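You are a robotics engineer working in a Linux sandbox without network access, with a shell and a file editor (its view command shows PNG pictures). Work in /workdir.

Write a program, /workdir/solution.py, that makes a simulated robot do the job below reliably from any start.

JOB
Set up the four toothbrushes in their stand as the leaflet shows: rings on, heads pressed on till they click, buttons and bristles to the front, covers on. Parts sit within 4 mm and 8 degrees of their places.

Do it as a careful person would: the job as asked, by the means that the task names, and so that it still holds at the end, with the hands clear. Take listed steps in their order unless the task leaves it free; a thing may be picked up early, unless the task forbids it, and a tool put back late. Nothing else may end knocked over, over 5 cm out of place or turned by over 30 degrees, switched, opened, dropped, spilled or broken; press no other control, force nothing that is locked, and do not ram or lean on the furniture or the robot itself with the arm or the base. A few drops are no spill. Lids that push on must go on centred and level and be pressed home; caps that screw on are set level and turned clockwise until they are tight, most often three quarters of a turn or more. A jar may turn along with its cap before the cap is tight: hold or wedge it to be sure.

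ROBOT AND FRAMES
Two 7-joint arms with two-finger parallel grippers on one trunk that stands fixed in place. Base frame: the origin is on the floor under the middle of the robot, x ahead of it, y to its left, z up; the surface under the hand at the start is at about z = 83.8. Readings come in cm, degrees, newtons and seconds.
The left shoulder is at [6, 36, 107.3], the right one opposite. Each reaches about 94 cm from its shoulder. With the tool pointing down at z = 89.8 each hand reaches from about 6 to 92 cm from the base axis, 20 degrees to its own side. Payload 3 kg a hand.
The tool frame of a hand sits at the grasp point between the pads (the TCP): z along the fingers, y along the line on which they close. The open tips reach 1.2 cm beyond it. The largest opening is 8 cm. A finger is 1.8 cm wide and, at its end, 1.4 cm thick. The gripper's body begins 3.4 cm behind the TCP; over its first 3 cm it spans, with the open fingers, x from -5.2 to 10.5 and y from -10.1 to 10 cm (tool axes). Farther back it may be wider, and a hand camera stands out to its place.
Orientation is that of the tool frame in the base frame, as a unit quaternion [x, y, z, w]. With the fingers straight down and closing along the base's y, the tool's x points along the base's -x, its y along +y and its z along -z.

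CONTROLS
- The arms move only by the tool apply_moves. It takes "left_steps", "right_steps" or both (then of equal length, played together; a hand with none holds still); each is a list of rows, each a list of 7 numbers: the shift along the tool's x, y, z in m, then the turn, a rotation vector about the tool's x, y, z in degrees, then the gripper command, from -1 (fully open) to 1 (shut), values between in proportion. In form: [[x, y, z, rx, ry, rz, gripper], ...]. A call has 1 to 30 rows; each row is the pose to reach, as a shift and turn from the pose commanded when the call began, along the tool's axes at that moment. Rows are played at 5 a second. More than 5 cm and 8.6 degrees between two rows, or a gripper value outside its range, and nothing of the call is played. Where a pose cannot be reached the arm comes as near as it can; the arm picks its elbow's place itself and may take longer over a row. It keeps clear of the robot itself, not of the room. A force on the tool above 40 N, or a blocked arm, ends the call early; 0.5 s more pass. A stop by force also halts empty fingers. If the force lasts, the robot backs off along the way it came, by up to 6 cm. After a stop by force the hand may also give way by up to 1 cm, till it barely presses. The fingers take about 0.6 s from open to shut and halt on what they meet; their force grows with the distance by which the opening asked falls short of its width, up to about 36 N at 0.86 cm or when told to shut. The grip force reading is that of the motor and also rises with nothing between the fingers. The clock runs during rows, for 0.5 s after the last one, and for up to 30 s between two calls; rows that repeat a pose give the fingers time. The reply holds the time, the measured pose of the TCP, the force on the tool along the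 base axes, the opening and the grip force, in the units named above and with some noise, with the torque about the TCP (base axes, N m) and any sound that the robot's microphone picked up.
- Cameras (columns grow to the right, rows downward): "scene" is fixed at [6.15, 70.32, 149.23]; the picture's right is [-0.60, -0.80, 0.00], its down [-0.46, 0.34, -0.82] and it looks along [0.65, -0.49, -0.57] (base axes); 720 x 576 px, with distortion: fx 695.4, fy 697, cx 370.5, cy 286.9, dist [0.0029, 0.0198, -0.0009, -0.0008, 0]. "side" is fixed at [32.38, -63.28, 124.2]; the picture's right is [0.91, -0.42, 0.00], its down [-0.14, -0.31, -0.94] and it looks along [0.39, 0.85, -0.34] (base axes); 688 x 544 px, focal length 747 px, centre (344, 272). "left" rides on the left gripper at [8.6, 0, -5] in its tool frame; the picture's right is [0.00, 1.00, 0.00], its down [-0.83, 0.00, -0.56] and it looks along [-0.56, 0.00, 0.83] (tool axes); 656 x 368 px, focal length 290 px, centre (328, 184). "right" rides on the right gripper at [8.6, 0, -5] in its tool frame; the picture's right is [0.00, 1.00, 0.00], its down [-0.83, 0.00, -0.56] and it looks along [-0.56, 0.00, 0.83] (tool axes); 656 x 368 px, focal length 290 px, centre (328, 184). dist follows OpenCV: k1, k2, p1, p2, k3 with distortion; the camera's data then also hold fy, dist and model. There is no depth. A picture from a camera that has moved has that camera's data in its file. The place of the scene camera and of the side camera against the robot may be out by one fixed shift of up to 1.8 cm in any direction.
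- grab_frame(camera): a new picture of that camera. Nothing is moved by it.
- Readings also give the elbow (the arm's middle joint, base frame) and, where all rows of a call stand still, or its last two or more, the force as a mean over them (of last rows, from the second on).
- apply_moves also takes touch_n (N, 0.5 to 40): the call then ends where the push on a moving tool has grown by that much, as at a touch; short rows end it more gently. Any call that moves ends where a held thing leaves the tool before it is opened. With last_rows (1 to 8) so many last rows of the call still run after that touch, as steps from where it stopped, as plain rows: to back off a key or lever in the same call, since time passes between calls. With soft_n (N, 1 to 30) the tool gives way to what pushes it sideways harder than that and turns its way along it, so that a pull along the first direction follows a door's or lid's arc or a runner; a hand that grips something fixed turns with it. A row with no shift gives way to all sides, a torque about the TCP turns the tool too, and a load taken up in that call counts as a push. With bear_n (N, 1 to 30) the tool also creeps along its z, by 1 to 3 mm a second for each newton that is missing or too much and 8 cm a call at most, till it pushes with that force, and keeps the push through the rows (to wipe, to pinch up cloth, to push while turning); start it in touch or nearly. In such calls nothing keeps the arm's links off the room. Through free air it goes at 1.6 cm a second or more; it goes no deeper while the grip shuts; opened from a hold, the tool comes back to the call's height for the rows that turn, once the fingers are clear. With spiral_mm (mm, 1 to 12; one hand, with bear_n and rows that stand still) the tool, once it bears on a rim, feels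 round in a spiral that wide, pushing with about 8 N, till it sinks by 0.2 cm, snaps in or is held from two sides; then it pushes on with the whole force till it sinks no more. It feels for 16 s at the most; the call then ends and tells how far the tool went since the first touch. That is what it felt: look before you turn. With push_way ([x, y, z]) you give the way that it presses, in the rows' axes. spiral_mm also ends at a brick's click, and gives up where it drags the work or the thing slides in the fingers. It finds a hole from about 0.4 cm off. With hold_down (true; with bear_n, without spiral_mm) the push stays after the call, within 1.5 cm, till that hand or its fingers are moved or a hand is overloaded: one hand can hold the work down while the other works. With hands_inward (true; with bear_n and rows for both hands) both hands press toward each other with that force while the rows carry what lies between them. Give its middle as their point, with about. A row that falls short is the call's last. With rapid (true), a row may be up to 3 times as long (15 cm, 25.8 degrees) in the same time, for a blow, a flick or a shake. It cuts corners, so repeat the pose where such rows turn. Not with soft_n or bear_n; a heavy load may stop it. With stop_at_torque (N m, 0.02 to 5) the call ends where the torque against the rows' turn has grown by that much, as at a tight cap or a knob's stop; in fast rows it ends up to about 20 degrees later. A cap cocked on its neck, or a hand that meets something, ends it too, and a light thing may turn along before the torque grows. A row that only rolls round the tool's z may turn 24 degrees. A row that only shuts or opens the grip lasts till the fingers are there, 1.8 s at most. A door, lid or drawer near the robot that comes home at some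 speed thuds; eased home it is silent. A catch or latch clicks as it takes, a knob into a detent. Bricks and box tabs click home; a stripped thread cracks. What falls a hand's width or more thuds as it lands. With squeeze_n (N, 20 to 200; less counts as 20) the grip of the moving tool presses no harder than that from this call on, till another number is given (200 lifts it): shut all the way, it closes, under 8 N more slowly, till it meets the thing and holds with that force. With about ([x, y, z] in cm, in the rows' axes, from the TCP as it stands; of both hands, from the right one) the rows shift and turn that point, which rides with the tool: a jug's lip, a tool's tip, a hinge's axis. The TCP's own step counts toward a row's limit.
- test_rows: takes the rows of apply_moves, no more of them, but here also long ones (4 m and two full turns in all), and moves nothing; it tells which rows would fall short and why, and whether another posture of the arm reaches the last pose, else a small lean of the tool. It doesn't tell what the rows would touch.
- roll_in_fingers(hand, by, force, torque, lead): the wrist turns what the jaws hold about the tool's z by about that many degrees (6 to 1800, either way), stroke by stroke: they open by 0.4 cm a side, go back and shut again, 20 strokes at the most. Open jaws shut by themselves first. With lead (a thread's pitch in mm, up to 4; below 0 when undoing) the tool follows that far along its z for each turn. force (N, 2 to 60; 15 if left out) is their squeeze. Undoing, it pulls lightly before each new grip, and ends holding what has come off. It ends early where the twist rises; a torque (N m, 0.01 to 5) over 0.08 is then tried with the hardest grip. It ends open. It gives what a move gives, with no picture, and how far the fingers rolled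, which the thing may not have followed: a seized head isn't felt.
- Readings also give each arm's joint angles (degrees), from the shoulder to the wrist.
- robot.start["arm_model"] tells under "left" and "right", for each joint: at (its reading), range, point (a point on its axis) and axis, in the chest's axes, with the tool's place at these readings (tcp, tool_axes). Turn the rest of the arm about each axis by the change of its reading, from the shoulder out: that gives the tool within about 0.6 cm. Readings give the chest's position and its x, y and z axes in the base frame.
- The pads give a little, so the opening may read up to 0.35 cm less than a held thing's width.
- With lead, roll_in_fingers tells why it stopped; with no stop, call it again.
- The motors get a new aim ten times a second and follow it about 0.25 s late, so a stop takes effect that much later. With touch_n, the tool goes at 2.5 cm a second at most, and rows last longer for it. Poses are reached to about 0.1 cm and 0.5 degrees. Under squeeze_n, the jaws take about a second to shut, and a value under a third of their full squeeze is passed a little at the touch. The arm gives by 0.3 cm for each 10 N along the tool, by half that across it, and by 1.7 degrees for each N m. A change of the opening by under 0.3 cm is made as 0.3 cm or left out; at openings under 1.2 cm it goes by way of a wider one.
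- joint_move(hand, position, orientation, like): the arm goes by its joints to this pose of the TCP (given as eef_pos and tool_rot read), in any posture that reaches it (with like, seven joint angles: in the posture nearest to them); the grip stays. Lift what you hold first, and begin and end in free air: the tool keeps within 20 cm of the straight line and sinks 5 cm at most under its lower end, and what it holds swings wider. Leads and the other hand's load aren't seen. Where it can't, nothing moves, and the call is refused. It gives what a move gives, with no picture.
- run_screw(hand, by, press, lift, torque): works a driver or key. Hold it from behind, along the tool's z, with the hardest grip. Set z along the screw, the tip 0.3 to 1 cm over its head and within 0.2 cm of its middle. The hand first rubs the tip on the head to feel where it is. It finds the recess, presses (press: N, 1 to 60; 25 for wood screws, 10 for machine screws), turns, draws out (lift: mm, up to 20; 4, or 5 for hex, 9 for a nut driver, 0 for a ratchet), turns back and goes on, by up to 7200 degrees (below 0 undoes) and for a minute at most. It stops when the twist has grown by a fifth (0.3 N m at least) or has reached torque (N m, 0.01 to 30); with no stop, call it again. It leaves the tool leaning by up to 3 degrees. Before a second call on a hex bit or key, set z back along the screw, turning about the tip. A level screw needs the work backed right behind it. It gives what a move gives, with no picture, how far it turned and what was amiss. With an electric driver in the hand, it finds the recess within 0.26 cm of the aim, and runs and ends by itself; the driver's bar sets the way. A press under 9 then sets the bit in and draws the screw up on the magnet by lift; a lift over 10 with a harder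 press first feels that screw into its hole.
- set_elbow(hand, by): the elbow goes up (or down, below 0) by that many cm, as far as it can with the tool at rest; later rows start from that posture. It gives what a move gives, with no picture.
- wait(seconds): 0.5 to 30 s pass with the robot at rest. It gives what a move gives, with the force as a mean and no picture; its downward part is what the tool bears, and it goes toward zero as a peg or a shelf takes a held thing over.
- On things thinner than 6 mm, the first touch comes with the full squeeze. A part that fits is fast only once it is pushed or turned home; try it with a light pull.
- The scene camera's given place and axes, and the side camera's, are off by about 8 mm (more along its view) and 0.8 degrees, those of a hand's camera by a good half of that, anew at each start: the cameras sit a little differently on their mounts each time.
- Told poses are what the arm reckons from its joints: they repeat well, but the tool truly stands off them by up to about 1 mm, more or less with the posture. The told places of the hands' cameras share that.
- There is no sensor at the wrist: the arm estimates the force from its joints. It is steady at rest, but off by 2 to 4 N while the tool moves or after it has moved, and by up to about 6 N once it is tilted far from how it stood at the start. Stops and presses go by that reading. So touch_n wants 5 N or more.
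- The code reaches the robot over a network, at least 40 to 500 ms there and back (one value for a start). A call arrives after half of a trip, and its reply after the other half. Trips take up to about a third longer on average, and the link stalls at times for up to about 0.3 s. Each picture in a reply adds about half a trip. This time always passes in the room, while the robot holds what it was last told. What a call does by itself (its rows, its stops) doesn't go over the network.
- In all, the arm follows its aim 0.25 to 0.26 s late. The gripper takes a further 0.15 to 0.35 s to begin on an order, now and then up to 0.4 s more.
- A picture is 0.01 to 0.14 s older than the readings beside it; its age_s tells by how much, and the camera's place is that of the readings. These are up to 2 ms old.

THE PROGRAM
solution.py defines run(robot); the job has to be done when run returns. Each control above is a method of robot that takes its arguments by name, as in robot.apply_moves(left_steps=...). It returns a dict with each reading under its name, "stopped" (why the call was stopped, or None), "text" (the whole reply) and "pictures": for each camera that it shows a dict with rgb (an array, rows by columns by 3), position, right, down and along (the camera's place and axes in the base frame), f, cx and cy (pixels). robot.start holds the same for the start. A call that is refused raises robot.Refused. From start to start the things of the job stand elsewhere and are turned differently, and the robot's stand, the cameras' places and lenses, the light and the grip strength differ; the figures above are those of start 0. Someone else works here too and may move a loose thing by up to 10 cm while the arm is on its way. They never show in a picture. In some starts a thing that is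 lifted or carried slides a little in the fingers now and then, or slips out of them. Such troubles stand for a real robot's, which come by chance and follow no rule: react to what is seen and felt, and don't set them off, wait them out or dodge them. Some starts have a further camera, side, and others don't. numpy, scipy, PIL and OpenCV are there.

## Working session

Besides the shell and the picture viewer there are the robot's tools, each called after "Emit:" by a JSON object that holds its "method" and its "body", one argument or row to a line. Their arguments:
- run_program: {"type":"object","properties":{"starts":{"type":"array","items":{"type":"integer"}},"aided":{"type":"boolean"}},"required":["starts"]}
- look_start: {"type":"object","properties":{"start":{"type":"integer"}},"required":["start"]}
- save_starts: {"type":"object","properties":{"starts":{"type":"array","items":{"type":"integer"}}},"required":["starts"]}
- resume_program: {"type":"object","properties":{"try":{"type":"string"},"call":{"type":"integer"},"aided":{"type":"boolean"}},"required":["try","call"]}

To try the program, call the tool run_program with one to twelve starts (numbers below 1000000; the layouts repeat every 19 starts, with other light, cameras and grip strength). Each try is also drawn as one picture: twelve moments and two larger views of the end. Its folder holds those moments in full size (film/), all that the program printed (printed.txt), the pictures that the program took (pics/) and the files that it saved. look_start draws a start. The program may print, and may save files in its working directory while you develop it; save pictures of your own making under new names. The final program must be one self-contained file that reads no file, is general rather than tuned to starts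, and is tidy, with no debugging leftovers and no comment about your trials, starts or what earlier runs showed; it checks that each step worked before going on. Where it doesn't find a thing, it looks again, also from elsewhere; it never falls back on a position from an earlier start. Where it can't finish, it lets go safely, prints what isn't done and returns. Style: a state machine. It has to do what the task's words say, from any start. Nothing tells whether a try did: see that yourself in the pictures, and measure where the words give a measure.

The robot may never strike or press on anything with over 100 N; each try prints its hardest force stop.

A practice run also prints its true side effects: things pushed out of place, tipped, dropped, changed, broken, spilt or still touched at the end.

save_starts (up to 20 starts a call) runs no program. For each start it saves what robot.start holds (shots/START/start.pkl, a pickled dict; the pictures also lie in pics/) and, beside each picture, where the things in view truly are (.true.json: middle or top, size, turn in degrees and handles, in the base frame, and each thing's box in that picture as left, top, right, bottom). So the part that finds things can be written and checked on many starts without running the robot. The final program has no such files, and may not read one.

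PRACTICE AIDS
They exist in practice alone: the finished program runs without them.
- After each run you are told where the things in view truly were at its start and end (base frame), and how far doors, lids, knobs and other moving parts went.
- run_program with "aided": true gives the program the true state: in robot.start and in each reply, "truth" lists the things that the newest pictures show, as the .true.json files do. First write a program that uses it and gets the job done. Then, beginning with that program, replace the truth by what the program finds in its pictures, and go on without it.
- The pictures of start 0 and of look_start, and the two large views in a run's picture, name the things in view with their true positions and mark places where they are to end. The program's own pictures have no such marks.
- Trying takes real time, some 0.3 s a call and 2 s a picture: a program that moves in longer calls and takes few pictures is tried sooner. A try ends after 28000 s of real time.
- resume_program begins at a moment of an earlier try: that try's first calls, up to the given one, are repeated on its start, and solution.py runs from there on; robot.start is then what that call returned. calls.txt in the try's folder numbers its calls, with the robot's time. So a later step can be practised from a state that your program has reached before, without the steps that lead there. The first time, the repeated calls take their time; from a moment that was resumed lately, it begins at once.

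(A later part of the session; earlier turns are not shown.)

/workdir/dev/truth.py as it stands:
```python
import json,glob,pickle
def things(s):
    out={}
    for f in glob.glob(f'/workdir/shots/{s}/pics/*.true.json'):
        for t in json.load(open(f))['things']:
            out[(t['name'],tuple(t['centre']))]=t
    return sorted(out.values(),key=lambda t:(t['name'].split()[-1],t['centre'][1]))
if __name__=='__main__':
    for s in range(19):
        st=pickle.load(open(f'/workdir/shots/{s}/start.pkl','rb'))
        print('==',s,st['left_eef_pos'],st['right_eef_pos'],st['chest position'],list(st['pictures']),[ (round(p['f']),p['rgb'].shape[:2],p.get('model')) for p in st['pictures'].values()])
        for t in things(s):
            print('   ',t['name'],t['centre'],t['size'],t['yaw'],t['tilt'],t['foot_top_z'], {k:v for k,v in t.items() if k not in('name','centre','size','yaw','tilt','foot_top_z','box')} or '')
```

```bash
cd /workdir && cat src/40_room.py
```

```text
# --------------------------------------------------------------------------- the room

KINDS = ("handle", "ring", "head", "cover")
SLOTS = range(len(HOLE_PLACES))
ROW_DISTANCE = 9.0
# kind in a tray's back row: radius and height of what it stands on, and of the peg in front of it
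POSTS = {"handle": ((1.8, 2.0), (0.75, 1.2)), "head": ((0.25, 2.2), (0.95, 2.0))}


class Thing:
    """The stand or a part. `slot` is the number of the hole at which a part has been fitted."""

    def __init__(self, kind, colour, frame, slot=None):
        self.kind = kind
        self.colour = colour
        self.shape = shape_of(kind, colour)
        self.frame = frame
        self.slot = slot

    def __str__(self):
        return f"{self.colour} {self.kind}" if self.kind in ("handle", "ring") else self.kind

    @property
    def body(self):
        return self.shape, self.frame

    @property
    def place(self):
        return apply(self.frame, self.shape.core)


class Room:
    """What is known of the counter and the things on it. A part in a hand isn't among `parts`."""

    def __init__(self):
        self.counter = STATED_COUNTER_HEIGHT
        self.bare_counter = np.zeros((0, 3))
        self.backdrop = None
        self.stand = None
        self.parts = []
        self.posts = []
        self.colours = {"handle": HANDLE_COLOURS, "ring": RING_COLOURS,
                        "head": ("bristle",) * 4, "cover": ("blue",) * 4}

    def things(self):
        return [self.stand, *self.parts] if self.stand else list(self.parts)

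    def bodies(self, *without):
        return [thing.body for thing in self.things() if thing not in without]

    def neighbours(self, thing):
        """The bodies that may hide a part of a thing."""
        return [other.body for other in self.things()
                if other is not thing and norm((other.place - thing.place)[:2]) < 16]

    def fitted(self, kind, slot):
        return next((part for part in self.parts if part.kind == kind and part.slot == slot), None)

    def loose(self, kind):
        return [part for part in self.parts if part.kind == kind and part.slot is None]

    def base(self, kind, slot):
        """The thing on which a part sits when it is fitted."""
        return self.stand if kind == "handle" else self.fitted("head" if kind == "cover" else "handle", slot)

    def seat(self, kind, slot):
        base = self.base(kind, slot).frame
        if kind == "handle":
            return base @ pose((0, HOLE_PLACES[slot], HOLE_FLOOR))
        if kind == "ring":
            return base @ pose((0, 0, SHOULDER))
        if kind == "head":
            return base @ upright((0, 0, COLLAR), wrap(yaw_of(self.stand.frame) - yaw_of(base)) / 2)
        return base @ pose(COVER_SEAT)

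    def open_steps(self):
        """(kind, slot) of all that is still to be fitted, in the leaflet's order."""
        return [(kind, slot) for kind in KINDS for slot in SLOTS if not self.fitted(kind, slot)]

    def shift_thing(self, thing, seen):
        """Takes a thing, with what is fitted to it, over the place where it was seen."""
        frame = levelled(seen, thing.shape.corners[:, 2].max())
        frame[2, 3] = thing.frame[2, 3]
        change, thing.frame = frame @ inverse(thing.frame), frame
        for part in self.parts:
            if part.slot is not None and self.base(part.kind, part.slot) is thing:
                self.shift_thing(part, change @ part.frame)

    def askew(self, part):
        return wrap(yaw_of(part.frame) - yaw_of(self.stand.frame))

    def askew_brush(self, slot):
        """How far a brush is turned from the front, taking its button and its bristles together."""
        return np.mean([self.askew(part) for kind in ("handle", "head") if (part := self.fitted(kind, slot))])

    def take_off(self, parts):
        """Forgets fitted parts, and what was fitted to them."""
        self.parts = [part for part in self.parts if part not in parts]
        orphans = [part for part in self.parts if part.slot is not None and not self.base(part.kind, part.slot)]
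        if orphans:
            self.take_off(orphans)

    def note_posts(self):
        """The trays' sockets and pegs hardly show; they lie in rows with the parts."""
        for kind, (under, ahead) in POSTS.items():
            feet = [part.frame[:3, 3] for part in self.loose(kind)
                    if part.frame[2, 3] > self.counter + 0.4 and not lying(part.frame)]
            if len(feet) >= 3:
                row = np.median([bearing(b - a) % 180 for a, b in itertools.combinations(feet, 2)])
                self.posts = [post for post in self.posts if post[0] not in (post_shape(*under), post_shape(*ahead))]
                self.posts += [(post_shape(*under), pose(foot)) for foot in feet]
                self.posts += [(post_shape(*ahead), pose(foot + ROW_DISTANCE * heading(row + 90))) for foot in feet]


class Obstacles:
    """All that a hand has to keep clear of, less the things `without` and the posts under them."""

    def __init__(self, room, *without):
        self.room = room
        posts = [(shape, frame) for shape, frame in room.posts
                 if all(norm((frame - thing.frame)[:3, 3]) > 0.8 for thing in without)]
        clouds = [apply(frame, shape.cloud) for shape, frame in room.bodies(*without) + posts]
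        self.points = np.vstack(clouds + [np.zeros((0, 3))])
        self.top = self.points[:, 2].max(initial=room.counter)

    def from_walls(self, points):
        """Least distance of the points from the leaflet and what stands beside and behind it."""
        if self.room.backdrop is None:
            return np.inf
        normal, offset = self.room.backdrop
        behind = points @ [normal[0], normal[1], 0] + normal[2] * (self.room.counter + 6) + offset
        low = points[:, 2] < self.room.counter + 12
        return min((points @ normal + offset).min(), behind[low].min(initial=np.inf))

    def from_arm(self, arm, tool, gap):
        """Least distance from an arm with its tool at a pose; below 0 if it can't get there."""
        posture, hand = Posture(arm.shoulder, tool), gripper_shape(round(gap, 1))
        if not posture.possible:
            return -1.0
        near = self.points[norm(self.points - apply(tool, (0, 0, -5))) < 15]
        return min(hand.distance(apply(inverse(tool), near)), posture.distance(self.points[::12]) - 1,
                   self.from_walls(apply(tool, hand.corners)) - 1,
                   apply(tool, HAND_CORNERS)[:, 2].min() - self.room.counter - TRAY_HEIGHT - 0.5)

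    def from_load(self, shape, frame):
        near = self.points[norm(self.points - apply(frame, shape.middle)) < 10]
        corners = apply(frame, shape.corners)
        return min(shape.distance(apply(inverse(frame), near)), self.from_walls(corners),
                   corners[:, 2].min() - self.room.counter - TRAY_HEIGHT)

    def in_passing(self, arm, tool):
        """The room that an arm would have with its tool at this pose. Its load may pass closer to things."""
        least = min(self.from_arm(arm, tool, arm.span), tool[2, 3] - FINGER_TIP - self.room.counter - TRAY_HEIGHT)
        return min(least, self.from_load(arm.load.shape, tool @ arm.in_hand) + 0.6) if arm.load else least


CLEARANCE = 1.3


def stations(first, second):
    """Poses from one to the other, near enough together to check the way by them."""
    distance, angle = apart(first, second)
    return [between(first, second, share) for share in np.linspace(0, 1, int(distance / 1.2 + angle / 6) + 2)]


def draped(obstacles, arm, path):
    """The path let down as far as there is room, so that a load that slips has not far to fall."""
    poses = [tool for first, second in zip([arm.tool, *path], path) for tool in stations(first, second)]
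    places = np.array([tool[:3, 3] for tool in poses])
    lows = places[:, 2].copy()
    for index, tool in enumerate(poses[1:-1], 1):
        drop = 0.0
        while (spare := obstacles.in_passing(arm, raised(tool, -drop)) - CLEARANCE) > 0.1:
            lows[index] = places[index, 2] - drop
            drop += min(0.7 * spare + 0.05, 1.2)
    run = np.cumsum([0, *(max(norm((b - a)[:2, 3]), apart(a, b)[1] / 5) for a, b in zip(poses, poses[1:]))])
    heights = (lows - 1.5 * np.maximum(np.abs(run[:, None] - run) - 1.3, 0)).max(1)
    return [raised(tool, min(0.0, height - tool[2, 3])) for tool, height in zip(poses, heights)]


def find_route(room, arm, goal):
    """Poses by which a hand gets to `goal`; None if it can't. An empty hand crosses over everything."""
    obstacles, start = Obstacles(room), arm.tool
    lowest = max(start[2, 3], goal[2, 3], 0 if arm.load else obstacles.top + 3.5)
    ends = [(end[:3, 3], 0.7 * min(CLEARANCE, obstacles.in_passing(arm, end)) - 0.1) for end in (start, goal)]

    def passable(first, second):
        return all(obstacles.in_passing(arm, tool)
                   >= min(CLEARANCE, *(slack + 0.2 * norm(tool[:3, 3] - end) for end, slack in ends))
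                   for tool in np.random.default_rng(0).permutation(stations(first, second)))

    def via(end, height, back):
        return pose([end[0, 3] - back, end[1, 3], height], end[:3, :3])

    if apart(start, goal)[0] < 3 and passable(start, goal):
        return [goal]
    backs = (0, 4.5, -4.5, 9, 14)
    ways = itertools.product((0, 0.8, 2, 5, 9, 13, 17), backs, backs, (False, True))
    for rise, back_first, back_last, unwind in sorted(ways, key=lambda way: way[0] + 0.4 * norm(way[1:3]) + 8 * way[3]):
        path = [via(start, lowest + rise, back_first), via(goal, lowest + rise, back_last), goal]
        if unwind:
            middle = (path[0][:3, 3] + path[1][:3, 3]) / 2
            path.insert(1, tool_pose(middle, bearing(middle - arm.shoulder) - arm.sign * MIDDLE_ROLL))
        if all(passable(first, second) for first, second in zip([start, *path], path)):
            return draped(obstacles, arm, path) if arm.load else path
    return None


# --------------------------------------------------------------------------- choosing a grasp

@dataclasses.dataclass(frozen=True)
class Grip:
    """How a kind of part is held and fitted."""

    heights: tuple  # of the tool over the part's foot, at a pitch of 0, 15, and 30 or more
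    width: float  # the opening on the part
    opening: float  # the opening before it is taken
    release: float  # the opening after it is let go
    entry: float  # how far above its seat it comes free
    hover: float  # how far above the grasp the hand looks at it
    sides: tuple = (180,)  # bearings of the hand in its frame; 180 has the camera before its front
    spins: tuple = (0,)  # turns that leave it the same
    pitches: tuple = (0, 10, 20, 25, 30, -10, -20)
    short: float = 0.0  # how far short of its axis the tool stays
    aside: float = 0.0  # how far before its seat it is looked at

    def grasp(self, side, pitch):
        """The tool's pose in the part's frame."""
        height = np.interp(abs(pitch), (0, 15, 30), self.heights)
        return tool_pose((0, 0, height), side, pitch) @ pose((0, 0, -self.short))


GRIPS = {
    "handle": Grip((11.75, 11.94, 12.04), width=2.45, opening=4.4, release=3.4, entry=STAND_HEIGHT - HOLE_FLOOR,
                   hover=6.0, sides=range(0, 360, 15), aside=1.2),
    "ring": Grip((1.3, 1.49, 1.59), width=2.43, opening=3.8, release=3.4, entry=SHAFT_TIP - SHOULDER, hover=4.5,
                 spins=range(0, 360, 15)),
    "head": Grip((4.5, 4.5, 4.45), width=0.72, opening=3.4, release=3.0, entry=SHAFT_TIP - COLLAR, hover=5.8,
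                 sides=(180, 170, 190, 158, 202, 145, 215, 0, 15, -15, 32, -32)),
    "cover": Grip((2.2, 2.39, 2.49), width=2.23, opening=3.8, release=3.1, entry=2.25, hover=4.5,
                  spins=(0, 90, 180, 270)),
}
LYING_GRIP = Grip((10.2, 10.2, 10.2), width=2.45, opening=4.6, release=3.8, entry=0.0, hover=6.5,
                  spins=range(0, 360, 10), pitches=(48, 55, 62, 69, -62, -70, -80, -90), short=0.45)
RELAY_COST = 8.0


@dataclasses.dataclass
class Move:
    """Taking a part with one arm to the pose `target`: its seat at `slot`, or the counter if `relay`."""

    arm: Arm
    part: Thing
    grip: Grip
    grasp: np.ndarray
    target: np.ndarray
    way: tuple
    cost: float
    slot: int = 0
    relay: bool = False
    twists: int = 0

    @property
    def step(self):
        return self.part.kind, self.slot

    def over_part(self):
        return raised(self.part.frame @ self.grasp, self.grip.hover)

    def at_target(self, above):
        """The tool's pose with the held part this far above its target."""
        return raised(self.target, above) @ inverse(self.arm.in_hand)

    def over_target(self):
        return self.at_target(0.8 + (TRAY_HEIGHT if self.relay else self.grip.entry))

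    def before_target(self):
        """Where the held part doesn't hide its seat, and shows against something else."""
        tool = self.over_target()
        return shifted(tool, heading(bearing(tool[:3, 1]) + 90) * self.grip.aside * (not self.relay))


def strain(arm, tool, hover):
    """What it costs an arm to have its tool at a pose and above it; infinite if it can't."""
    low, high = Posture(arm.shoulder, tool), Posture(arm.shoulder, raised(tool, hover))
    if not (low.possible and high.possible) or max(low.stretch, high.stretch) > LONGEST_STRETCH - 0.5:
        return np.inf
    return (3 * ramp(high.stretch, 64, LONGEST_STRETCH) ** 2 + 5 * ramp(high.lean, 3, -3)
            + abs(low.roll) / 200 + 2 * ramp(abs(low.roll - MIDDLE_ROLL), ROLL_PLAY - 20, ROLL_PLAY))


class Planner:
    """Finds the easiest way to get a part from one pose to another. It shuns ways that have failed."""

    def __init__(self, room, arms, failed):
        self.room = room
        self.arms = arms
        self.failed = failed
        self.known = {}

    def options(self, grip, frame, arm, side, pitch):
        """(cost, spin, tool pose) of the ways in which an arm reaches a part at this pose with this grasp."""
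        key = (grip, frame.tobytes(), arm.side, side, pitch)
            tools = [(spin, frame @ grip.grasp(side + spin, pitch)) for spin in grip.spins]
            self.known[key] = self.ranked(arm, grip, [(spin, tool) for spin, tool in tools
                                                      if abs(tool[2, 1]) < 0.1 and tool[2, 2] < 0.1])

    @staticmethod
    def ranked(arm, grip, tools):
        options = [(strain(arm, tool, grip.hover), spin, tool) for spin, tool in tools]
        return sorted((option for option in options if option[0] < np.inf), key=lambda option: option[0])

    @staticmethod
    def first_clear(options, obstacles, arm, grip, gap):
        """Cost and spin of the cheapest option with room for the hand; little room adds to the cost."""
        best = (np.inf, None)
        for cost, spin, tool in options:
            if cost < best[0]:
                room = min(obstacles.from_arm(arm, raised(tool, rise), gap) for rise in (0, 1.2, 2.5, grip.hover))
                if room > 0.12:
                    best = min(best, (cost + 1.5 * ramp(room, 0.8, 0.0), spin))
        return best

    def direct(self, part, start, end):
        """The easiest move from the pose `start` to the pose `end` with one grasp, or None."""
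        grip = LYING_GRIP if lying(start) else GRIPS[part.kind]
        obstacles, ways = Obstacles(self.room, part), []
        for arm, side, pitch in itertools.product(self.arms, grip.sides, grip.pitches):
            taking = self.options(grip, start, arm, side, pitch)
            putting = self.options(grip, end, arm, side, pitch) if taking else []
            if putting:
                way = (str(part), arm.side, side, pitch)
                cost = abs(pitch) / 20 + (pitch < 0) / 2 + 3 * ramp(abs(wrap(side - 180)), 0, 60)
                cost += 3 * self.failed.count(way)
                ways.append((cost + taking[0][0] + putting[0][0], cost, arm, way, taking, putting))
        best = None
        for least, cost, arm, way, taking, putting in sorted(ways, key=lambda each: each[0]):
            if best and least >= best.cost:
                break
            take_cost, take_spin = self.first_clear(taking, obstacles, arm, grip, grip.opening)
            put_cost, put_spin = self.first_clear(putting, obstacles, arm, grip, grip.release)
            cost += take_cost + put_cost
            if cost < (best.cost if best else np.inf):
                side, pitch = way[2:]
                best = Move(arm, part, grip, grip.grasp(side + take_spin, pitch), spun(end, put_spin - take_spin),
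                            way, cost)
        return best

    def bare_spots(self, part, near):
        """Places on the counter with room round them, the nearest first."""
        bare, obstacles, spots = self.room.bare_counter, Obstacles(self.room, part), []
        for point in bare[np.argsort(norm(bare - near))]:
            around = [point + 2.2 * heading(angle) for angle in range(0, 360, 60)]
            if (all(norm(point - spot) > 4 for spot in spots)
                    and all(norm(bare - each).min() < 1.5 for each in around)
                    and norm((obstacles.points - point)[:, :2]).min(initial=np.inf) > 4
                    and obstacles.from_walls(point[None]) > 5):
                spots.append(point)
                yield point

    def by_relay(self, part, seat):
        """A move that stands the part where a second one can take it to its seat, or None."""
        best, yaws = None, (180,) if part.kind == "ring" or lying(part.frame) else range(90, 271, 30)
        between_arms = (seat[:3, 3] + np.mean([arm.shoulder for arm in self.arms], axis=0) + [60, 0, 0]) / 2
        for point in itertools.islice(self.bare_spots(part, between_arms), 16):
            for yaw in yaws:
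                spot = upright(point, yaw)
                first = self.direct(part, part.frame, spot)
                second = first and self.direct(part, spot, seat)
                if second and (best is None or first.cost + second.cost + RELAY_COST < best.cost):
                    best = dataclasses.replace(first, cost=first.cost + second.cost + RELAY_COST, relay=True)
            if best and best.cost < RELAY_COST + 5:
                break
        return best

    def next_move(self, kind, slots):
        """Shares the loose parts out among the slots and gives the hardest of the moves, or None."""
        parts, moves = self.room.loose(kind), {}
        costs = np.full((len(parts), len(slots)), 1000.0)
        for (row, part), (column, slot) in itertools.product(enumerate(parts), enumerate(slots)):
            if part.colour == self.room.colours[kind][slot]:
                move = None if lying(part.frame) else self.direct(part, part.frame, self.room.seat(kind, slot))
                costs[row, column] = move.cost if move else 2 * RELAY_COST
                moves[row, column] = move
        pairs = [pair for pair in zip(*linear_sum_assignment(costs)) if pair in moves]
        for row, column in sorted(pairs, key=lambda pair: -costs[pair]):
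            move = moves[row, column] or self.by_relay(parts[row], self.room.seat(kind, slots[column]))
            if move:
                return dataclasses.replace(move, slot=slots[column])
        return None

    def onward(self, move, to_seat):
        """How a move goes on with the part as it is held now: to its seat or to the counter. Or None."""
        arm, grip, obstacles = move.arm, move.grip, Obstacles(self.room)
        spots = itertools.islice(self.bare_spots(move.part, arm.tool[:3, 3]), 16)
        ends = itertools.chain([(self.room.seat(*move.step), grip.spins, False)] * to_seat,
                               ((pose(point), range(0, 360, 15), True) for point in spots))
        for end, spins, relay in ends:
            options = self.ranked(arm, grip, [(spin, spun(end, spin) @ inverse(arm.in_hand)) for spin in spins])
            spin = self.first_clear(options, obstacles, arm, grip, grip.release)[1]
            if spin is not None:
                return dataclasses.replace(move, target=spun(end, spin), relay=relay)
        return None
```

```bash
cd /workdir && cat src/45_stock.py src/50_job.py
```

```text
# --------------------------------------------------------------------------- keeping track

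LEAST_SUPPORT = 0.3


def find_stand_again(room, views):
    """Looks for the stand, which may have been moved with what is in it. Returns whether it shows."""
    guesses, riders = [], []
    if room.stand:
        guesses.append(room.stand.frame)
        riders = [(part.shape, inverse(room.stand.frame) @ part.frame) for part in room.parts if part.slot is not None]
    feet = [(HOLE_PLACES[part.slot], frame) for part in room.parts if part.kind == "handle" and part.slot is not None
            for frame in find_parts("handle", part.colour, 1, views, room.counter, [])]
    for (y, frame), (other_y, other) in itertools.combinations_with_replacement(feet, 2):
        yaw = yaw_of(frame) if y == other_y else bearing((other - frame)[:3, 3] / (other_y - y)) - 90
        guesses.append(upright([*frame[:2, 3], room.counter], yaw) @ pose((0, -y, 0)))
    frame = find_stand(views, room.counter, guesses, lambda guess: [(shape, guess @ on) for shape, on in riders])
    if frame is None:
        return False
    if room.stand:
        room.shift_thing(room.stand, frame)
    else:
        room.stand = Thing("stand", "white", upright([*frame[:2, 3], room.counter], yaw_of(frame)))
        for kind, names, table in zip(KINDS, (HANDLE_COLOURS, RING_COLOURS), read_labels(frame, views)):
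            order = linear_sum_assignment(-table - 0.3 * np.eye(len(SLOTS)))[1]
            room.colours[kind] = tuple(names[index] for index in order)
    return True


def take_stock(room, views):
    """Finds the stand and the loose parts afresh. Returns the names of what doesn't show."""
    room.parts = [part for part in room.parts if part.slot is not None]
    missing = [] if find_stand_again(room, views) else ["stand"]
    for kind in KINDS:
        wanted = collections.Counter(room.colours[kind])
        wanted.subtract(part.colour for part in room.parts if part.kind == kind)
        for colour, count in (+wanted).items():
            frames = find_parts(kind, colour, count, views, room.counter, room.bodies())
            room.parts += [Thing(kind, colour, frame) for frame in frames]
            missing += [str(Thing(kind, colour, None))] * (count - len(frames))
    room.note_posts()
    return missing


def borne_out(found, thing):
    return min(found.support, found.support_of(thing.shape.pieces[0].colour)) > LEAST_SUPPORT


def yaw_doubt(thing, frame, view, usual):
    """A standing handle's turn shows only from the side that has the button, a ring's not at all."""
    aside = abs(bearing(apply(inverse(frame), view.eye))) > 55 and not lying(frame)
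    return 0.2 if thing.kind == "ring" or thing.kind == "handle" and aside else usual


def sight_loose(room, part, view):
    """The pose of a loose part from close by; None if it isn't there."""
    give = (0.15, 1.5) if lying(part.frame) else ()
    others, doubt_at = room.neighbours(part), resting(part.shape, 0.5, yaw_doubt(part, part.frame, view, 8), *give)
    found = fit(part.shape, part.frame, [view], doubt_at(part.frame), others, reach=0.5)
    if found.support < 0.55:
        found = max(found, locate(part.shape, [part.frame], [view], others, doubt_at), key=lambda each: each.support)
    return found.frame if borne_out(found, part) else None


def sight_fitted(room, thing, view, loose=1.0):
    """The fit of the stand or of a part in it, which is within about `loose` times the usual doubt."""
    if thing.kind == "stand":
        doubt = resting(thing.shape, 0.3 * loose, 2 * loose, lift=0.08, lean=0.1)
    else:
        yaw = yaw_doubt(thing, thing.frame, view, 5 * loose)
        doubt = resting(thing.shape, 0.25 * loose, yaw, lift=0.08 * loose, lean=0.5 * loose)
    return fit(thing.shape, thing.frame, [view], doubt(thing.frame), room.neighbours(thing), reach=0.45 * loose)


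def in_place(room, part, view):
    """Whether a fitted part shows at its seat. A cover speaks for the head that it hides."""
    shown = part.kind == "head" and room.fitted("cover", part.slot) or part
    return borne_out(sight_fitted(room, shown, view, loose=1.4), shown)


def seek_front(part, view):
    """The pose of a part turned to where its button or bristles show best, or else out of sight."""
    frames = np.array([spun(part.frame, angle) for angle in range(0, 360, 4)])
    return frames[agreement(part.shape, frames, [view]).argmax()]


def sight_held(room, arm, view, slid=False):
    """The fit of the part in a hand. If it has `slid`, it may hang far lower and askew."""
    view = View(view.picture, view.camera, view.tool, view.gap)
    shape, frame = arm.held_body()
    about = tool_pose(view.tool[:3, 3], bearing(view.tool[:3, 1]) - 90)
    doubt = Doubt(about, (0.12, 0.06, 0.1), (0.8, 1.0, yaw_doubt(arm.load, frame, view, 3)))
    found = fit(shape, frame, [view], doubt, room.bodies(), reach=0.3)
    if slid or found.support < 0.5:
        spare = shape.corners[:, 2].max() - inverse(arm.in_hand)[2, 3] + FINGER_TIP
        guesses = [frame @ pose((0, 0, -drop)) for drop in np.arange(0, spare, 0.5)]
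        loosely = Doubt(about, (0.3, 0.06, 0.3), (2.0, 5.0, 4 * doubt.sizes[5]))
        rough = locate(shape, guesses, [view], room.bodies(), lambda guess: loosely)
        found = max(found, fit(shape, rough.frame, [view], doubt, room.bodies(), reach=0.3),
                    key=lambda each: each.support)
    return found


# --------------------------------------------------------------------------- the job

SAFE_HEIGHT = 25.0
PARKING = (61.0, 52.0, 27.0)
# For each round of looking and each hand: x, y, azimuth and pitch of its viewpoints.
VIEWPOINTS = (
    {"left": ((63, 62, -20, 0), (64, 52, 10, 0), (66, 42, -45, 0), (67, 30, 0, -25), (66, 18, 45, 0), (66, 8, 0, 15)),
     "right": ((63, -40, 20, 0), (64, -30, -10, 0), (66, -20, 45, 0), (66, -14, 0, -22), (66, -4, -45, 0),
               (66, 2, 0, 15))},
    {"left": ((68, 66, 0, 12), (70, 52, 30, 5), (60, 40, 0, -15), (72, 32, -30, 8), (72, 20, 25, 8), (62, 10, -20, -10)),
     "right": ((68, -44, 0, 12), (70, -32, -30, 5), (60, -22, 0, -15), (72, -14, 30, 8), (68, -2, -25, 10),
               (60, 2, 20, -10))},
)
MOST_SETBACKS = 30
MOST_TRIES = 6


class Job:
    """The state machine. Each state is a method that returns the next state, or None at the end.

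    survey, inspect > choose > approach > grasp > carry > align > fit_... or put_down > let_go
    > verify (> twist > verify) > choose ... > inspect. A Setback in any of them leads to recover.
    """

    def __init__(self, robot):
        readings = dict(robot.start)
        self.robot = robot
        self.arms = [Arm(robot, side, readings) for side in ("left", "right")]
        self.room = Room()
        self.move = None
        self.way_out = None
        self.surveyed = False
        self.inspected = True
        self.setbacks = 0
        self.tries = collections.Counter()
        self.failed_ways = []
        self.flaws = {}

    def run(self):
        state = self.choose
        while state and self.setbacks <= MOST_SETBACKS:
            try:
                state = state()
            except (Setback, self.robot.Refused) as setback:
                print(f"Setback: {setback}.")
                self.setbacks += 1
                self.surveyed = self.inspected = False
                if self.move:
                    self.tries[self.move.step] += 1
                    self.failed_ways.append(self.move.way)
                state = self.recover
        self.finish()

    # ---- getting about

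    def travel(self, arm, goal):
        path = find_route(self.room, arm, goal)
        if path is None:
            raise Setback(f"there is no clear way for the {arm.side} hand")
        arm.follow(path)

    def park(self, arm):
        goal = tool_pose([PARKING[0], PARKING[1] * arm.sign, self.room.counter + PARKING[2]], 0, -12)
        if arm.twisted() and arm.tool[2, 3] > Obstacles(self.room).top + 3:
            arm.untwist(pose([PARKING[0] - 5, arm.tool[1, 3] / 2 + goal[1, 3] / 2, goal[2, 3] + 4], goal[:3, :3]))
        if apart(arm.tool, goal)[0] > 2:
            self.travel(arm, goal)
        if arm.twisted():
            arm.untwist(goal)

    def make_way_for(self, arm):
        for other in self.arms:
            if other is not arm or arm.twisted():
                self.park(other)

    def withdraw(self):
        """Lifts the working hand from between things, if that is where it is."""
        way_out, self.way_out = self.way_out, None
        if way_out is not None:
            self.move.arm.follow([way_out])

    def lift_clear(self, arm, least):
        """Lifts a hand straight up, by `least` and then till it has room, as far as the arm reaches."""
        obstacles, goal = Obstacles(self.room), arm.tool
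        for rise in np.arange(0.4, 9, 0.4):
            done = rise > least and obstacles.in_passing(arm, goal) > CLEARANCE
            if done or not Posture(arm.shoulder, raised(arm.tool, rise)).possible:
                break
            goal = raised(arm.tool, rise)
        arm.follow([goal])

    def look_from(self, arm, tools):
        """Views from those of the poses that the hand can get to."""
        self.make_way_for(arm)
        arm.aim_opening(8)
        for tool in tools:
            path = find_route(self.room, arm, tool)
            if path:
                arm.follow(path)
                yield arm.look()

    def front_views(self):
        """Views of the whole stand from before it, each from another side."""
        stand, choices = self.room.stand.frame, []
        for arm, aside, distance in itertools.product(self.arms, (0, -25, 25, -50, 50), (8, 12)):
            azimuth = yaw_of(stand) + 180 + aside
            tool = tool_pose(stand[:3, 3] + UP * (SAFE_HEIGHT + 1) - distance * heading(azimuth), azimuth, 22)
            choices.append((strain(arm, tool, 0) + abs(aside) / 25 - distance / 8, aside, arm, tool))
        used = set()
        for cost, aside, arm, tool in sorted(choices, key=lambda choice: choice[0]):
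            if cost < np.inf and aside not in used:
                used.add(aside)
                yield from self.look_from(arm, [tool])

    # ---- states: looking and planning

    def survey(self):
        """Finds the stand and all loose parts; the first time it also calibrates the cameras."""
        room, views, missing = self.room, [], []
        for viewpoints in VIEWPOINTS:
            for arm in self.arms:
                views += self.look_from(arm, [tool_pose((x, y, room.counter + SAFE_HEIGHT), azimuth, pitch)
                                              for x, y, azimuth, pitch in viewpoints[arm.side]])
                if not arm.calibrated:
                    points = calibrate([view for view in views if view.camera is arm.camera])
                    if points is not None:
                        arm.calibrated = True
                        room.bare_counter = np.vstack([room.bare_counter, points])
                        room.counter = float(np.median(room.bare_counter[:, 2]))
            missing = take_stock(room, views)
            if not missing and all(arm.calibrated for arm in self.arms):
                break
        if "stand" in missing:
            raise Setback("the stand doesn't show")
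        if missing:
            print("Not found so far:", ", ".join(missing))
        if room.backdrop is None:
            farthest = max(thing.place[0] for thing in room.things())
            room.backdrop = find_backdrop(triangulate(views), room.counter, farthest)
        self.surveyed = True
        return self.choose if self.inspected else self.inspect

    def inspect(self):
        """Makes sure that all that has been fitted is still in its place."""
        room = self.room
        unseen = [part for part in room.parts if part.slot is not None]
        for view in itertools.islice(self.front_views(), 3 if unseen else 0):
            found = sight_fitted(room, room.stand, view, loose=2)
            if found.support < LEAST_SUPPORT:
                raise Setback("the stand is no longer where it was")
            room.shift_thing(room.stand, found.frame)
            unseen = [part for part in unseen if not in_place(room, part, view)]
            if not unseen:
                break
        if unseen:
            unseen = [part for part in unseen if part.kind != "head" or not room.fitted("cover", part.slot)]
            room.take_off(unseen)
            raise Setback(f"not in place: {', '.join(map(str, unseen))}")
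        self.inspected = True
        return self.choose

    def choose(self):
        self.move = None
        if not self.surveyed:
            return self.survey
        hopeless = {slot for (_, slot), count in self.tries.items() if count >= MOST_TRIES}
        steps = [(kind, slot) for kind, slot in self.room.open_steps() if slot not in hopeless]
        if not steps:
            return None if self.inspected else self.inspect
        kind = steps[0][0]
        slots = [slot for each, slot in steps if each == kind]
        self.move = Planner(self.room, self.arms, self.failed_ways).next_move(kind, slots)
        if self.move is None:
            self.tries.update({(kind, slot): MOST_TRIES / 2 for slot in slots})
            raise Setback(f"no {kind} that is still needed was found within reach")
        return self.approach

    # ---- states: taking a part to its place

    def approach(self):
        """Brings the hand over the part and looks at it from close by."""
        move, arm, part = self.move, self.move.arm, self.move.part
        self.make_way_for(arm)
        arm.aim_opening(move.grip.opening)
        for _ in range(3):
            self.travel(arm, move.over_part())
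            frame = sight_loose(self.room, part, arm.look())
            if frame is None:
                raise Setback(f"the {part} is no longer where it was")
            part.frame = frame
            if np.all(np.less(apart(arm.tool, move.over_part()), (0.8, 10))):
                return self.grasp
        raise Setback(f"the {part} doesn't show clearly")

    def grasp(self):
        move, arm, part = self.move, self.move.arm, self.move.part
        goal = part.frame @ move.grasp
        arm.follow([move.over_part()])
        self.way_out = arm.tool
        if arm.feel_towards(goal, 6) and arm.tool[2, 3] > goal[2, 3] + 0.3:
            raise Setback(f"the fingers met something on their way down to the {part}")
        in_hand = inverse(raised(goal, arm.tool[2, 3] - goal[2, 3])) @ part.frame
        arm.shut()
        if abs(arm.gap - move.grip.width) > 0.25:
            raise Setback(f"the fingers didn't close on the {part} as they should")
        self.room.parts.remove(part)
        arm.load, arm.in_hand, self.way_out = part, in_hand, None
        arm.follow([raised(arm.tool, 2.9)])
        return self.carry

    def carry(self):
        self.travel(self.move.arm, self.move.before_target())
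        return self.align

    def align(self):
        """Looks at the held part and its seat together, and brings the one over the other."""
        move, arm, room = self.move, self.move.arm, self.room
        for _ in range(4):
            view = arm.look()
            held = sight_held(room, arm, view)
            if held.support < LEAST_SUPPORT:
                raise Setback(f"the {move.part} doesn't show in the fingers")
            arm.in_hand = inverse(view.tool) @ held.frame
            if not move.relay:
                view.load = arm.held_body()
                self.sight_seat(view)
            if np.all(np.less(apart(view.tool @ arm.in_hand, move.before_target() @ arm.in_hand), (0.5, 5))):
                arm.follow([move.over_target()])
                self.way_out = move.at_target(move.grip.hover)
                return self.put_down if move.relay else getattr(self, "fit_" + move.part.kind)
            arm.follow([move.before_target()])
        raise Setback(f"the {move.part} can't be brought over its place")

    def sight_seat(self, view):
        move, room = self.move, self.room
        base, seat = room.base(*move.step), room.seat(*move.step)
        found = sight_fitted(room, base, view)
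        if found.support < 0.5:
            found = max(found, sight_fitted(room, base, view, loose=3), key=lambda each: each.support)
        if found.support < LEAST_SUPPORT:
            raise Setback(f"the {base} is no longer where it was")
        seen = levelled(found.frame @ inverse(base.frame) @ seat, move.grip.entry)
        room.shift_thing(base, found.frame)
        turned = wrap(yaw_of(room.seat(*move.step)) - yaw_of(move.target), 360 / len(move.grip.spins))
        move.target = upright(seen[:3, 3], yaw_of(move.target) + turned * (move.part.kind != "ring"))

    def height_left(self):
        """How far the held part still is above its target."""
        return self.move.arm.tool[2, 3] - self.move.at_target(0)[2, 3]

    def lower(self, force, beyond):
        """Lowers the held part till it meets something. Returns how far it then is above its target."""
        self.move.arm.feel_towards(self.move.at_target(-beyond), force)
        return self.height_left()

    def put_down(self):
        if self.lower(5, 0.5) > 0.5:
            raise Setback(f"the {self.move.part} met something above the counter")
        return self.let_go

    def fit_handle(self):
        if self.lower(6, 0.4) > 1.5:
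            self.move.arm.bear_down(10, 3, spiral_mm=5)
        if self.height_left() > 0.4:
            raise Setback(f"the {self.move.part} didn't go into its hole")
        return self.let_go

    def fit_ring(self):
        if self.lower(6, 0.05) > 0.45:
            raise Setback(f"the {self.move.part} didn't go over the collar")
        return self.let_go

    def fit_head(self):
        move, arm = self.move, self.move.arm
        if self.lower(7, 0.0) > 1.7:
            raise Setback("the head didn't go onto its shaft")
        for force in (30, 36, 39):
            arm.feel_towards(move.at_target(-1.8), force, step=0.15)
            if "snap" in arm.readings["heard"]:
                return self.let_go
        self.flaws[move.step] = "didn't click"
        return self.let_go

    def fit_cover(self):
        if self.lower(6, 0.05) > 0.6:
            raise Setback("the cover didn't go over the bristles")
        return self.let_go

    def let_go(self):
        move, arm, part = self.move, self.move.arm, self.move.part
        part.frame = move.target.copy()
        if not move.relay:
            part.frame[2, 3], part.slot = self.room.seat(*move.step)[2, 3], move.slot
        self.room.parts.append(part)
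        self.inspected = self.inspected and move.relay
        self.surveyed = self.surveyed and move.grip is not LYING_GRIP
        arm.open_to(move.grip.release)
        self.withdraw()
        return self.choose if move.relay else self.verify

    def verify(self):
        """Looks whether the part is in its place and faces the front."""
        move, part, room = self.move, self.move.part, self.room
        view = move.arm.look()
        found = sight_fitted(room, part, view)
        if part.kind == "handle" and found.support_of("button") < LEAST_SUPPORT:
            room.shift_thing(part, seek_front(part, view))
            found = sight_fitted(room, part, view)
        if not borne_out(found, part):
            raise Setback(f"the {part} doesn't show in its place")
        room.shift_thing(part, found.frame)
        if part.kind in ("handle", "head") and abs(room.askew(part)) > 4.5:
            if abs(room.askew_brush(move.slot)) > 1.5 and move.twists < 20:
                return self.twist
            if abs(room.askew(part)) > 8:
                self.flaws[move.step] = "doesn't face the front"
        return self.choose

    def twist(self):
        """Turns a brush in its hole towards the front, as far as the hand can in one stroke."""
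        move, arm, room = self.move, self.move.arm, self.room
        handle, obstacles = room.fitted("handle", move.slot), Obstacles(room, move.part)
        move.twists += 1
        move.target[:2, 3] = move.part.frame[:2, 3]
        for share in (1.0, 0.6, 0.3):
            stroke = share * np.clip(-room.askew_brush(move.slot), -30, 30)
            first, last = (spun(move.at_target(0), side * stroke / 2) for side in (-1, 1))
            if all(obstacles.from_arm(arm, raised(tool, rise), move.grip.release) > 0.1
                   for tool in (first, last) for rise in (0, move.grip.hover)):
                break
        arm.follow([raised(first, move.grip.hover)])
        self.way_out = arm.tool
        if arm.feel_towards(first, 6) and self.height_left() > 0.3:
            raise Setback(f"the fingers met something on their way down to the {move.part}")
        arm.shut()
        arm.follow([last])
        room.shift_thing(handle, spun(handle.frame, stroke))
        self.way_out = raised(last, move.grip.hover)
        arm.open_to(move.grip.release)
        self.withdraw()
        return self.verify

    # ---- states: getting over a setback

    def recover(self):
        """Gets the hand free. Everything is looked at again once it is empty."""
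        if self.move:
            arm = self.move.arm
            if arm.load:
                return self.regain
            arm.open_to(max(arm.span, self.move.grip.release))
            self.way_out = None
            self.lift_clear(arm, least=self.move.grip.hover / 2)
        return self.choose

    def regain(self):
        """Finds out how the part sits in the fingers now, and goes on with it or puts it down."""
        move, arm = self.move, self.move.arm
        found = sight_held(self.room, arm, arm.look(), slid=True)
        if found.support > LEAST_SUPPORT:
            arm.in_hand = inverse(arm.tool) @ found.frame
        elif self.tries[move.step] > 1:
            return self.leave_load
        self.way_out = None
        self.lift_clear(arm, least=0)
        to_seat = not move.relay and self.tries[move.step] % 3 != 0
        onward = Planner(self.room, self.arms, self.failed_ways).onward(move, to_seat)
        if onward is None or self.tries[move.step] > MOST_TRIES + 1:
            return self.leave_load
        self.move = onward
        return self.carry

    def leave_load(self):
        """Lowers the held part onto whatever is under it and lets go of it there."""
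        arm = self.move.arm
        shape, frame = arm.held_body()
        height = apply(frame, shape.corners)[:, 2].min() - self.room.counter
        arm.feel_towards(raised(arm.tool, -height - 0.3), 5)
        arm.open_to(self.move.grip.opening)
        return self.recover

    def finish(self):
        steps = [functools.partial(self.park, arm) for arm in self.arms]
        if self.move:
            steps[:0] = [self.leave_load, self.recover] if self.move.arm.load else [self.recover]
        for step in steps:
            try:
                step()
            except (Setback, self.robot.Refused) as setback:
                print(f"While clearing away: {setback}.")
        faults = {**self.flaws, **dict.fromkeys(self.room.open_steps(), "isn't fitted")}
        for (kind, slot), fault in faults.items():
            print(f"Not done: the {kind} of brush {slot + 1} from the left {fault}.")
        if not faults:
            print("All four brushes are set up.")


def run(robot):
    Job(robot).run()
```

```bash
cd /workdir && cat dev/hook.py dev/t5.py dev/build.py dev/rv.py; cat dev/resume.txt
```

```text
# ---- dev hook
import pickle as _pk, time as _time, copy as _copy
np.set_printoptions(precision=2, suppress=True, linewidth=200)
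_LOG = []; _T = {"truth": [], "job": None, "state": ""}; _F = open("dev.txt", "w")
def _say(*a):
    print(*a, file=_F, flush=True)
def lean_of(frame): return math.degrees(math.acos(np.clip(frame[2, 2], -1.0, 1.0)))
def _tframe(t): return upright([t['centre'][0], t['centre'][1], t['foot_top_z'][0]], t['yaw'] - 90)
def _true(kind, frame, colour=None):
    c = [t for t in _T["truth"] if kind in t['name'] and (kind not in ("handle", "ring") or colour in t['name'])]
    c = [t for t in c if norm(_tframe(t)[:3, 3] - frame[:3, 3]) < 4 or kind in ("handle", "ring", "stand")]
    return min(c, key=lambda t: norm(_tframe(t)[:3, 3] - frame[:3, 3])) if c else None
def _err(thing, frame, shape=None):
    t = _true(thing.kind, frame, thing.colour)
    if not t: return ""
    mid = apply(frame, [0, 0, thing.shape.middle[2]])
    return f"err {mid - t['centre']} {wrap(yaw_of(frame) - t['yaw'] + 90, {'cover': 90, 'ring': 1e-3}.get(thing.kind, 360)):.0f} lean {lean_of(frame):.1f}/{t['tilt']}"
def _snapshot(job):
    r = job.room
    return dict(things=[(t.kind, t.colour, None if t.frame is None else t.frame.copy(), t.slot) for t in r.things()], counter=r.counter,
                loads={a.side: (a.load.kind, a.load.colour, a.in_hand.copy()) for a in job.arms if a.load})
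def _look(self):
    reply = self.robot.grab_frame(camera=self.side); _T["truth"] = reply.get("truth", [])
    pic = reply["pictures"][self.side]
    _LOG.append(dict(picture=pic, side=self.side, tool=self.tool, gap=self.gap, state=_T["state"], truth=_T["truth"], time=self.readings["time"], **_snapshot(_T["job"])))
    return View(pic, self.camera, self.tool, self.gap, self.held_body())
Arm.look = _look
_play = Arm.play
def _play2(self, poses, **o):
    try:
        return _play(self, poses, **o)
    finally:
        r = self.readings; e = apart(self.tool, poses[-1])
        for k in [k for k in r if "out of reach" in k or "clear" in k]:
            _say("      REACH", k[:5], r.pop(k), r[self.side + "_joint angles"], r[self.side + "_elbow"])
        if o or r["stopped"] or r["heard"] or e[0] > 0.5 and len(poses) != 29:
            _say(f"      play t={r['time']} {o} n={len(poses)} at {self.tool[:3,3]} left {self.tool[:3,3]-poses[-1][:3,3]} F {np.array(r[self.side + '_ft_force'])} gap {self.gap} heard '{r['heard']}' {(r['stopped'] or '').replace('stopped in ', '').replace('the force on the tool changed by as much as was asked', 'TOUCH').split(';')[0][:90]}")
Arm.play = _play2
def _wrap(name, show):
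    f = globals()[name]
    def g(*a, **k):
        r = f(*a, **k); _say(f"    {name} #{len(_LOG)-1}", show(r, *a)); return r
    globals()[name] = g
_untwist = Arm.untwist
def _untwist2(self, goal):
    _say("    UNTWIST", self.side, self.tool[:3, 3], self.readings[self.side + "_joint angles"]); _untwist(self, goal); _say("      ->", self.tool[:3, 3], self.readings[self.side + "_joint angles"])
Arm.untwist = _untwist2
_wrap("sight_loose", lambda r, room, part, view: f"{part} " + ("None" if r is None else f"d {r[:3,3]-part.frame[:3,3]} {wrap(yaw_of(r)-yaw_of(part.frame)):.0f} {_err(part, r)}"))
_wrap("sight_fitted", lambda r, room, th, *a: f"{th} s {r.support:.2f}/{r.count} own {r.support_of(th.colour):.2f} b {r.support_of('button'):.2f} d {r.frame[:3,3]-th.frame[:3,3]} {wrap(yaw_of(r.frame)-yaw_of(th.frame)):.0f} {_err(th, r.frame)}")
_wrap("sight_held", lambda r, room, arm, *a: f"{arm.load} s {r.support:.2f}/{r.count} d {r.frame[:3,3]-arm.held_body()[1][:3,3]} {turn_vector(r.frame@inverse(arm.held_body()[1]))} {_err(arm.load, r.frame)}")
_wrap("take_stock", lambda r, room, *a: f"missing {r} " + " ".join(f"{t.kind[:2]}{t.frame[:3,3].round(1)}{yaw_of(t.frame)%360:.0f}" for t in room.things() if t.slot is None))
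_CP = {}
def _checkpoint(job):
    r = job.room
    _CP[_T["calls"]] = dict(time=job.arms[0].readings["time"], snap=_snapshot(job), bare=r.bare_counter, backdrop=r.backdrop, colours=r.colours,
        posts=[(s.corners[:, :2].max().round(3), s.corners[:, 2].max().round(3), f) for s, f in r.posts], cams={a.side: (a.camera.error, a.camera.gain) for a in job.arms},
        readings={k: v for k, v in job.arms[0].readings.items() if k not in ("pictures", "truth")}, grips={a.side: a.grip for a in job.arms})
    _pk.dump(_CP, open("cp.pkl", "wb"))
def _restore(job):
    import glob
    name, call = open("/workdir/dev/resume.txt").read().split(); _T["calls"] = int(call)
    c = _pk.load(open(f"/workdir/runs/{name}/cp.pkl", "rb"))[int(call)]; r = job.room
    r.counter, r.bare_counter, r.backdrop, r.colours = c["snap"]["counter"], c["bare"], c["backdrop"], c["colours"]
    r.posts = [(post_shape(float(a), float(b)), f) for a, b, f in c["posts"]]
    for k, col, f, s in c["snap"]["things"]:
        if k == "stand": r.stand = Thing(k, col, f)
        else: r.parts.append(Thing(k, col, f, s))
    for a in job.arms:
        a.camera.error, a.camera.gain = c["cams"][a.side]; a.calibrated = True; a.grip = c["grips"][a.side]
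class _Robot:
    def __init__(self, robot):
        self._r = robot; self.Refused = robot.Refused; self.start = robot.start
        if robot.start.get("time", 1) > 0:
            name, call = open("/workdir/dev/resume.txt").read().split()
            self.start = _pk.load(open(f"/workdir/runs/{name}/cp.pkl", "rb"))[int(call)]["readings"]
    def __getattr__(self, name):
        def f(**k):
            _T["calls"] += 1
            return getattr(self._r, name)(**k)
        return f
_T["calls"] = 0
_survey = Job.survey
def _survey2(self):
    if self.room.stand is None and self.robot.start["time"] > 0 and not _LOG:
        _restore(self); self.surveyed = True; self.inspected = False; return self.choose
    return _survey(self)
Job.survey = _survey2
def _state(name):
    f = getattr(Job, name)
    def g(self):
        _T["job"] = self; _T["state"] = name; m = self.move
        if name == "choose" and self.surveyed: _checkpoint(self)
        if name == "approach":
            side = bearing(m.grasp[:3, 1]) - 90
            _say(f"== call {_T['calls']} t={m.arm.readings['time']:.0f} cpu={_time.process_time():.0f} {m.part} at {m.part.frame[:3,3]} -> {m.slot} {m.target[:3,3] if m.relay else ''} {m.arm.side} side {wrap(m.way[2]-180):.0f} pitch {m.way[3]} cost {m.cost:.1f}")
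        elif name not in ("choose", "grasp", "carry", "align", "let_go", "verify") and not name.startswith("fit_"): _say("  " + name)
        try:
            return f(self)
        except Exception as e:
            _say("  !!", name, repr(e)); raise
    setattr(Job, name, g)
for _n in [n for n in vars(Job) if n in ("survey", "choose", "approach", "grasp", "carry", "align", "put_down", "let_go", "verify", "inspect", "recover", "regain", "twist", "leave_load") or n.startswith("fit_")]: _state(_n)
_run = run
def run(robot):
    try:
        _run(_Robot(robot))
    finally:
        j = _T["job"]
        _pk.dump(dict(log=_LOG, cams={a.side: (a.camera.error, a.camera.gain) for a in j.arms}, bare=j.room.bare_counter, backdrop=j.room.backdrop), open("log.pkl", "wb"))
        _say(f"end t={j.arms[0].readings['time']:.0f} cpu={_time.process_time():.0f} pics={len(_LOG)} setbacks={j.setbacks}")

MOST_SETBACKS = 8
import sys; sys.path.insert(0,'/workdir/dev')
from util import *
from truth import things
class FA:
    span=property(lambda s:s.gap)
    def __init__(s,side):
        s.side=side; s.sign=1 if side=='left' else -1; s.shoulder=np.array([6,36*s.sign,107.3]); s.load=None; s.gap=8
        s.tool=tool_pose((61,52*s.sign,111),0,-12)
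def mkroom(s):
    T=things(s); R=Room()
    for t in T:
        k=t['name'].split()[-1]; c={'head':'bristle','stand':'white'}.get(k,t['name'].split()[0])
        th=Thing(k,c,tframe(t))
        if k=='stand': R.stand=th
        else: R.parts.append(th)
    H=sorted(R.loose('head'),key=lambda p:p.frame[1,3])
    if len(H)==3:
        R.parts.append(Thing('head','bristle',upright(H[0].frame[:3,3]+(H[1].frame[:3,3]-H[2].frame[:3,3]),YAW4)))
    R.note_posts()
    xm=max(apply(t.frame,t.shape.corners)[:,0].max() for t in R.things())
    n=np.array([-.866,0,.5]); R.backdrop=(n,-n@[xm+4,0,83.8])
    x0=min(t.frame[0,3] for t in R.parts)
    g=np.array([[x,y,83.8] for x in np.arange(x0-2,xm,1.6) for y in np.arange(-20,60,1.6)])
    P=np.array([p.frame[:3,3] for p in R.parts])
    R.bare_counter=g[(norm(g[:,None]-P).min(1)>6)&np.array([R.stand.shape.distance(apply(inverse(R.stand.frame),p[None]+[0,0,1]))>1 for p in g])]
    return R
YAW4=180
def dbg(R,a,goal):
    O=Obstacles(R)
    for t in (a.tool,goal):
        P=Posture(a.shoulder,t); print('   ',t[:3,3],bearing(t[:3,1])-90,'stretch',P.stretch,'roll',P.roll,P.possible,'clear',O.in_passing(a,t),P.distance(O.points))
if __name__=='__main__':
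  for s in map(int,sys.argv[1:]):
    R=mkroom(s); A=[FA('left'),FA('right')]; out=[]; t0=time.time()
    while R.open_steps():
        kind=R.open_steps()[0][0]; m=Planner(R,A,[]).next_move(kind,[sl for k,sl in R.open_steps() if k==kind])
        if not m: out.append(kind+' NONE'); break
        a=m.arm; o=[x for x in A if x is not a][0]; o.tool=FA(o.side).tool; p=m.part; g=m.grip; a.gap=g.opening; fl=''
        hov=raised(p.frame@m.grasp,g.hover)
        r=find_route(R,a,hov)
        if not r: fl+='!go'; dbg(R,a,hov)
        R.parts.remove(p); a.load=p; a.in_hand=inverse(m.grasp); a.gap=g.width; a.tool=raised(p.frame@m.grasp,2.9)
        d=m.target; goal=m.before_target()
        r=find_route(R,a,goal)
        if not r: fl+='!carry'; dbg(R,a,goal)
        else: 
            Z=np.array([(x@a.in_hand)[2,3]-83.8 for x in paced([a.tool,*r],1.2)]); fl+=f" n{len(Z)}"+(f" z{Z.min():.1f}/{np.median(Z):.1f}/{Z.max():.1f}" if kind=='handle' else '')
        a.load=None; a.tool=raised(d@m.grasp,g.hover); p.frame=d; p.slot=None if m.relay else m.slot; R.parts.append(p)
        side=bearing(m.grasp[:3,1])-90; pit=math.degrees(math.asin(m.grasp[:3,2]@heading(side)))
        out.append(f"{kind[:2]}{'R' if m.relay else m.slot}{a.side[0]} {wrap(side-180):.0f}/{pit:.0f} c{m.cost:.0f}{fl}")
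        if len(out)>26: break
    print(s,round(time.time()-t0),' | '.join(out))
import glob,sys
src=''.join(open(f).read() for f in sorted(glob.glob('/workdir/src/*.py')))
open('/workdir/dev/sol.py','w').write(src)
if len(sys.argv)>1:
    open('/workdir/solution.py','w').write(src+''.join('\n\n'+open(f).read() for f in sys.argv[1:] if f!='final'))
import sys; sys.path.insert(0,'/workdir/dev')
from util import *
class FA: pass
def load(run):
    D=pickle.load(open(glob.glob(f'/workdir/runs/{run}*/log.pkl')[0],'rb')); cams={}
    for s,(e,g) in D['cams'].items(): cams[s]=Camera(); cams[s].error=e; cams[s].gain=g
    D['cam']=cams; return D
def state(D,i):
    l=D['log'][i]; R=Room(); R.counter=l['counter']; R.backdrop=D['backdrop']; R.bare_counter=D['bare']
    for k,c,f,s in l['things']:
        t=Thing(k,c,f,s)
        if k=='stand': R.stand=t
        else: R.parts.append(t)
    a=Arm.__new__(Arm); a.side=l['side']; a.sign=1 if a.side=='left' else -1; a.shoulder=np.array([6,36*a.sign,107.3]); a.camera=D['cam'][a.side]
    a.readings={a.side+'_eef_pos':l['tool'][:3,3],a.side+'_tool_rot':Rotation.from_matrix(l['tool'][:3,:3]).as_quat(),a.side+'_finger_gap':l['gap']}; a.load=None; a.grip=1-l['gap']/4
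    if a.side in l['loads']:
        k,c,ih=l['loads'][a.side]; a.load=Thing(k,c,None); a.in_hand=ih
    v=View(l['picture'],a.camera,l['tool'],l['gap'],a.held_body())
    return R,a,v
def full(v,items,others=(),scale=2):
    im=cv2.resize(v.raw,None,fx=scale,fy=scale,interpolation=cv2.INTER_CUBIC)
    for shape,frame in items:
        pts,px,nr,inner,outer=outline(v,shape,frame,[o for o in others if o[1] is not frame])
        if len(px):
            o,w=edge_candidates(v,px,nr,inner,outer,2); ok=((np.abs(o)<1)&(w>.15)).any(1)
            for p,k in zip((px+.5)*scale-.5,ok): cv2.circle(im,tuple(np.round(p).astype(int)),1,(0,255,0) if k else (255,0,0),-1)
    return im
def save(im,name='/tmp/v.png'): cv2.imwrite(name,im[:,:,::-1])
if __name__=='__main__':
    D=load(sys.argv[1]); ims=[]
    for i in map(int,sys.argv[2:]):
        R,a,v=state(D,i); B=R.bodies()+([a.held_body()] if a.load else []); v.load=None
        ims.append(full(v,B,B,2 if len(sys.argv)==3 else 1))
    while len(ims)>1 and len(ims)%2: ims.append(ims[0]*0)
    save(ims[0] if len(ims)==1 else np.vstack([np.hstack(ims[i:i+2]) for i in range(0,len(ims),2)]))
016_start6 256
```

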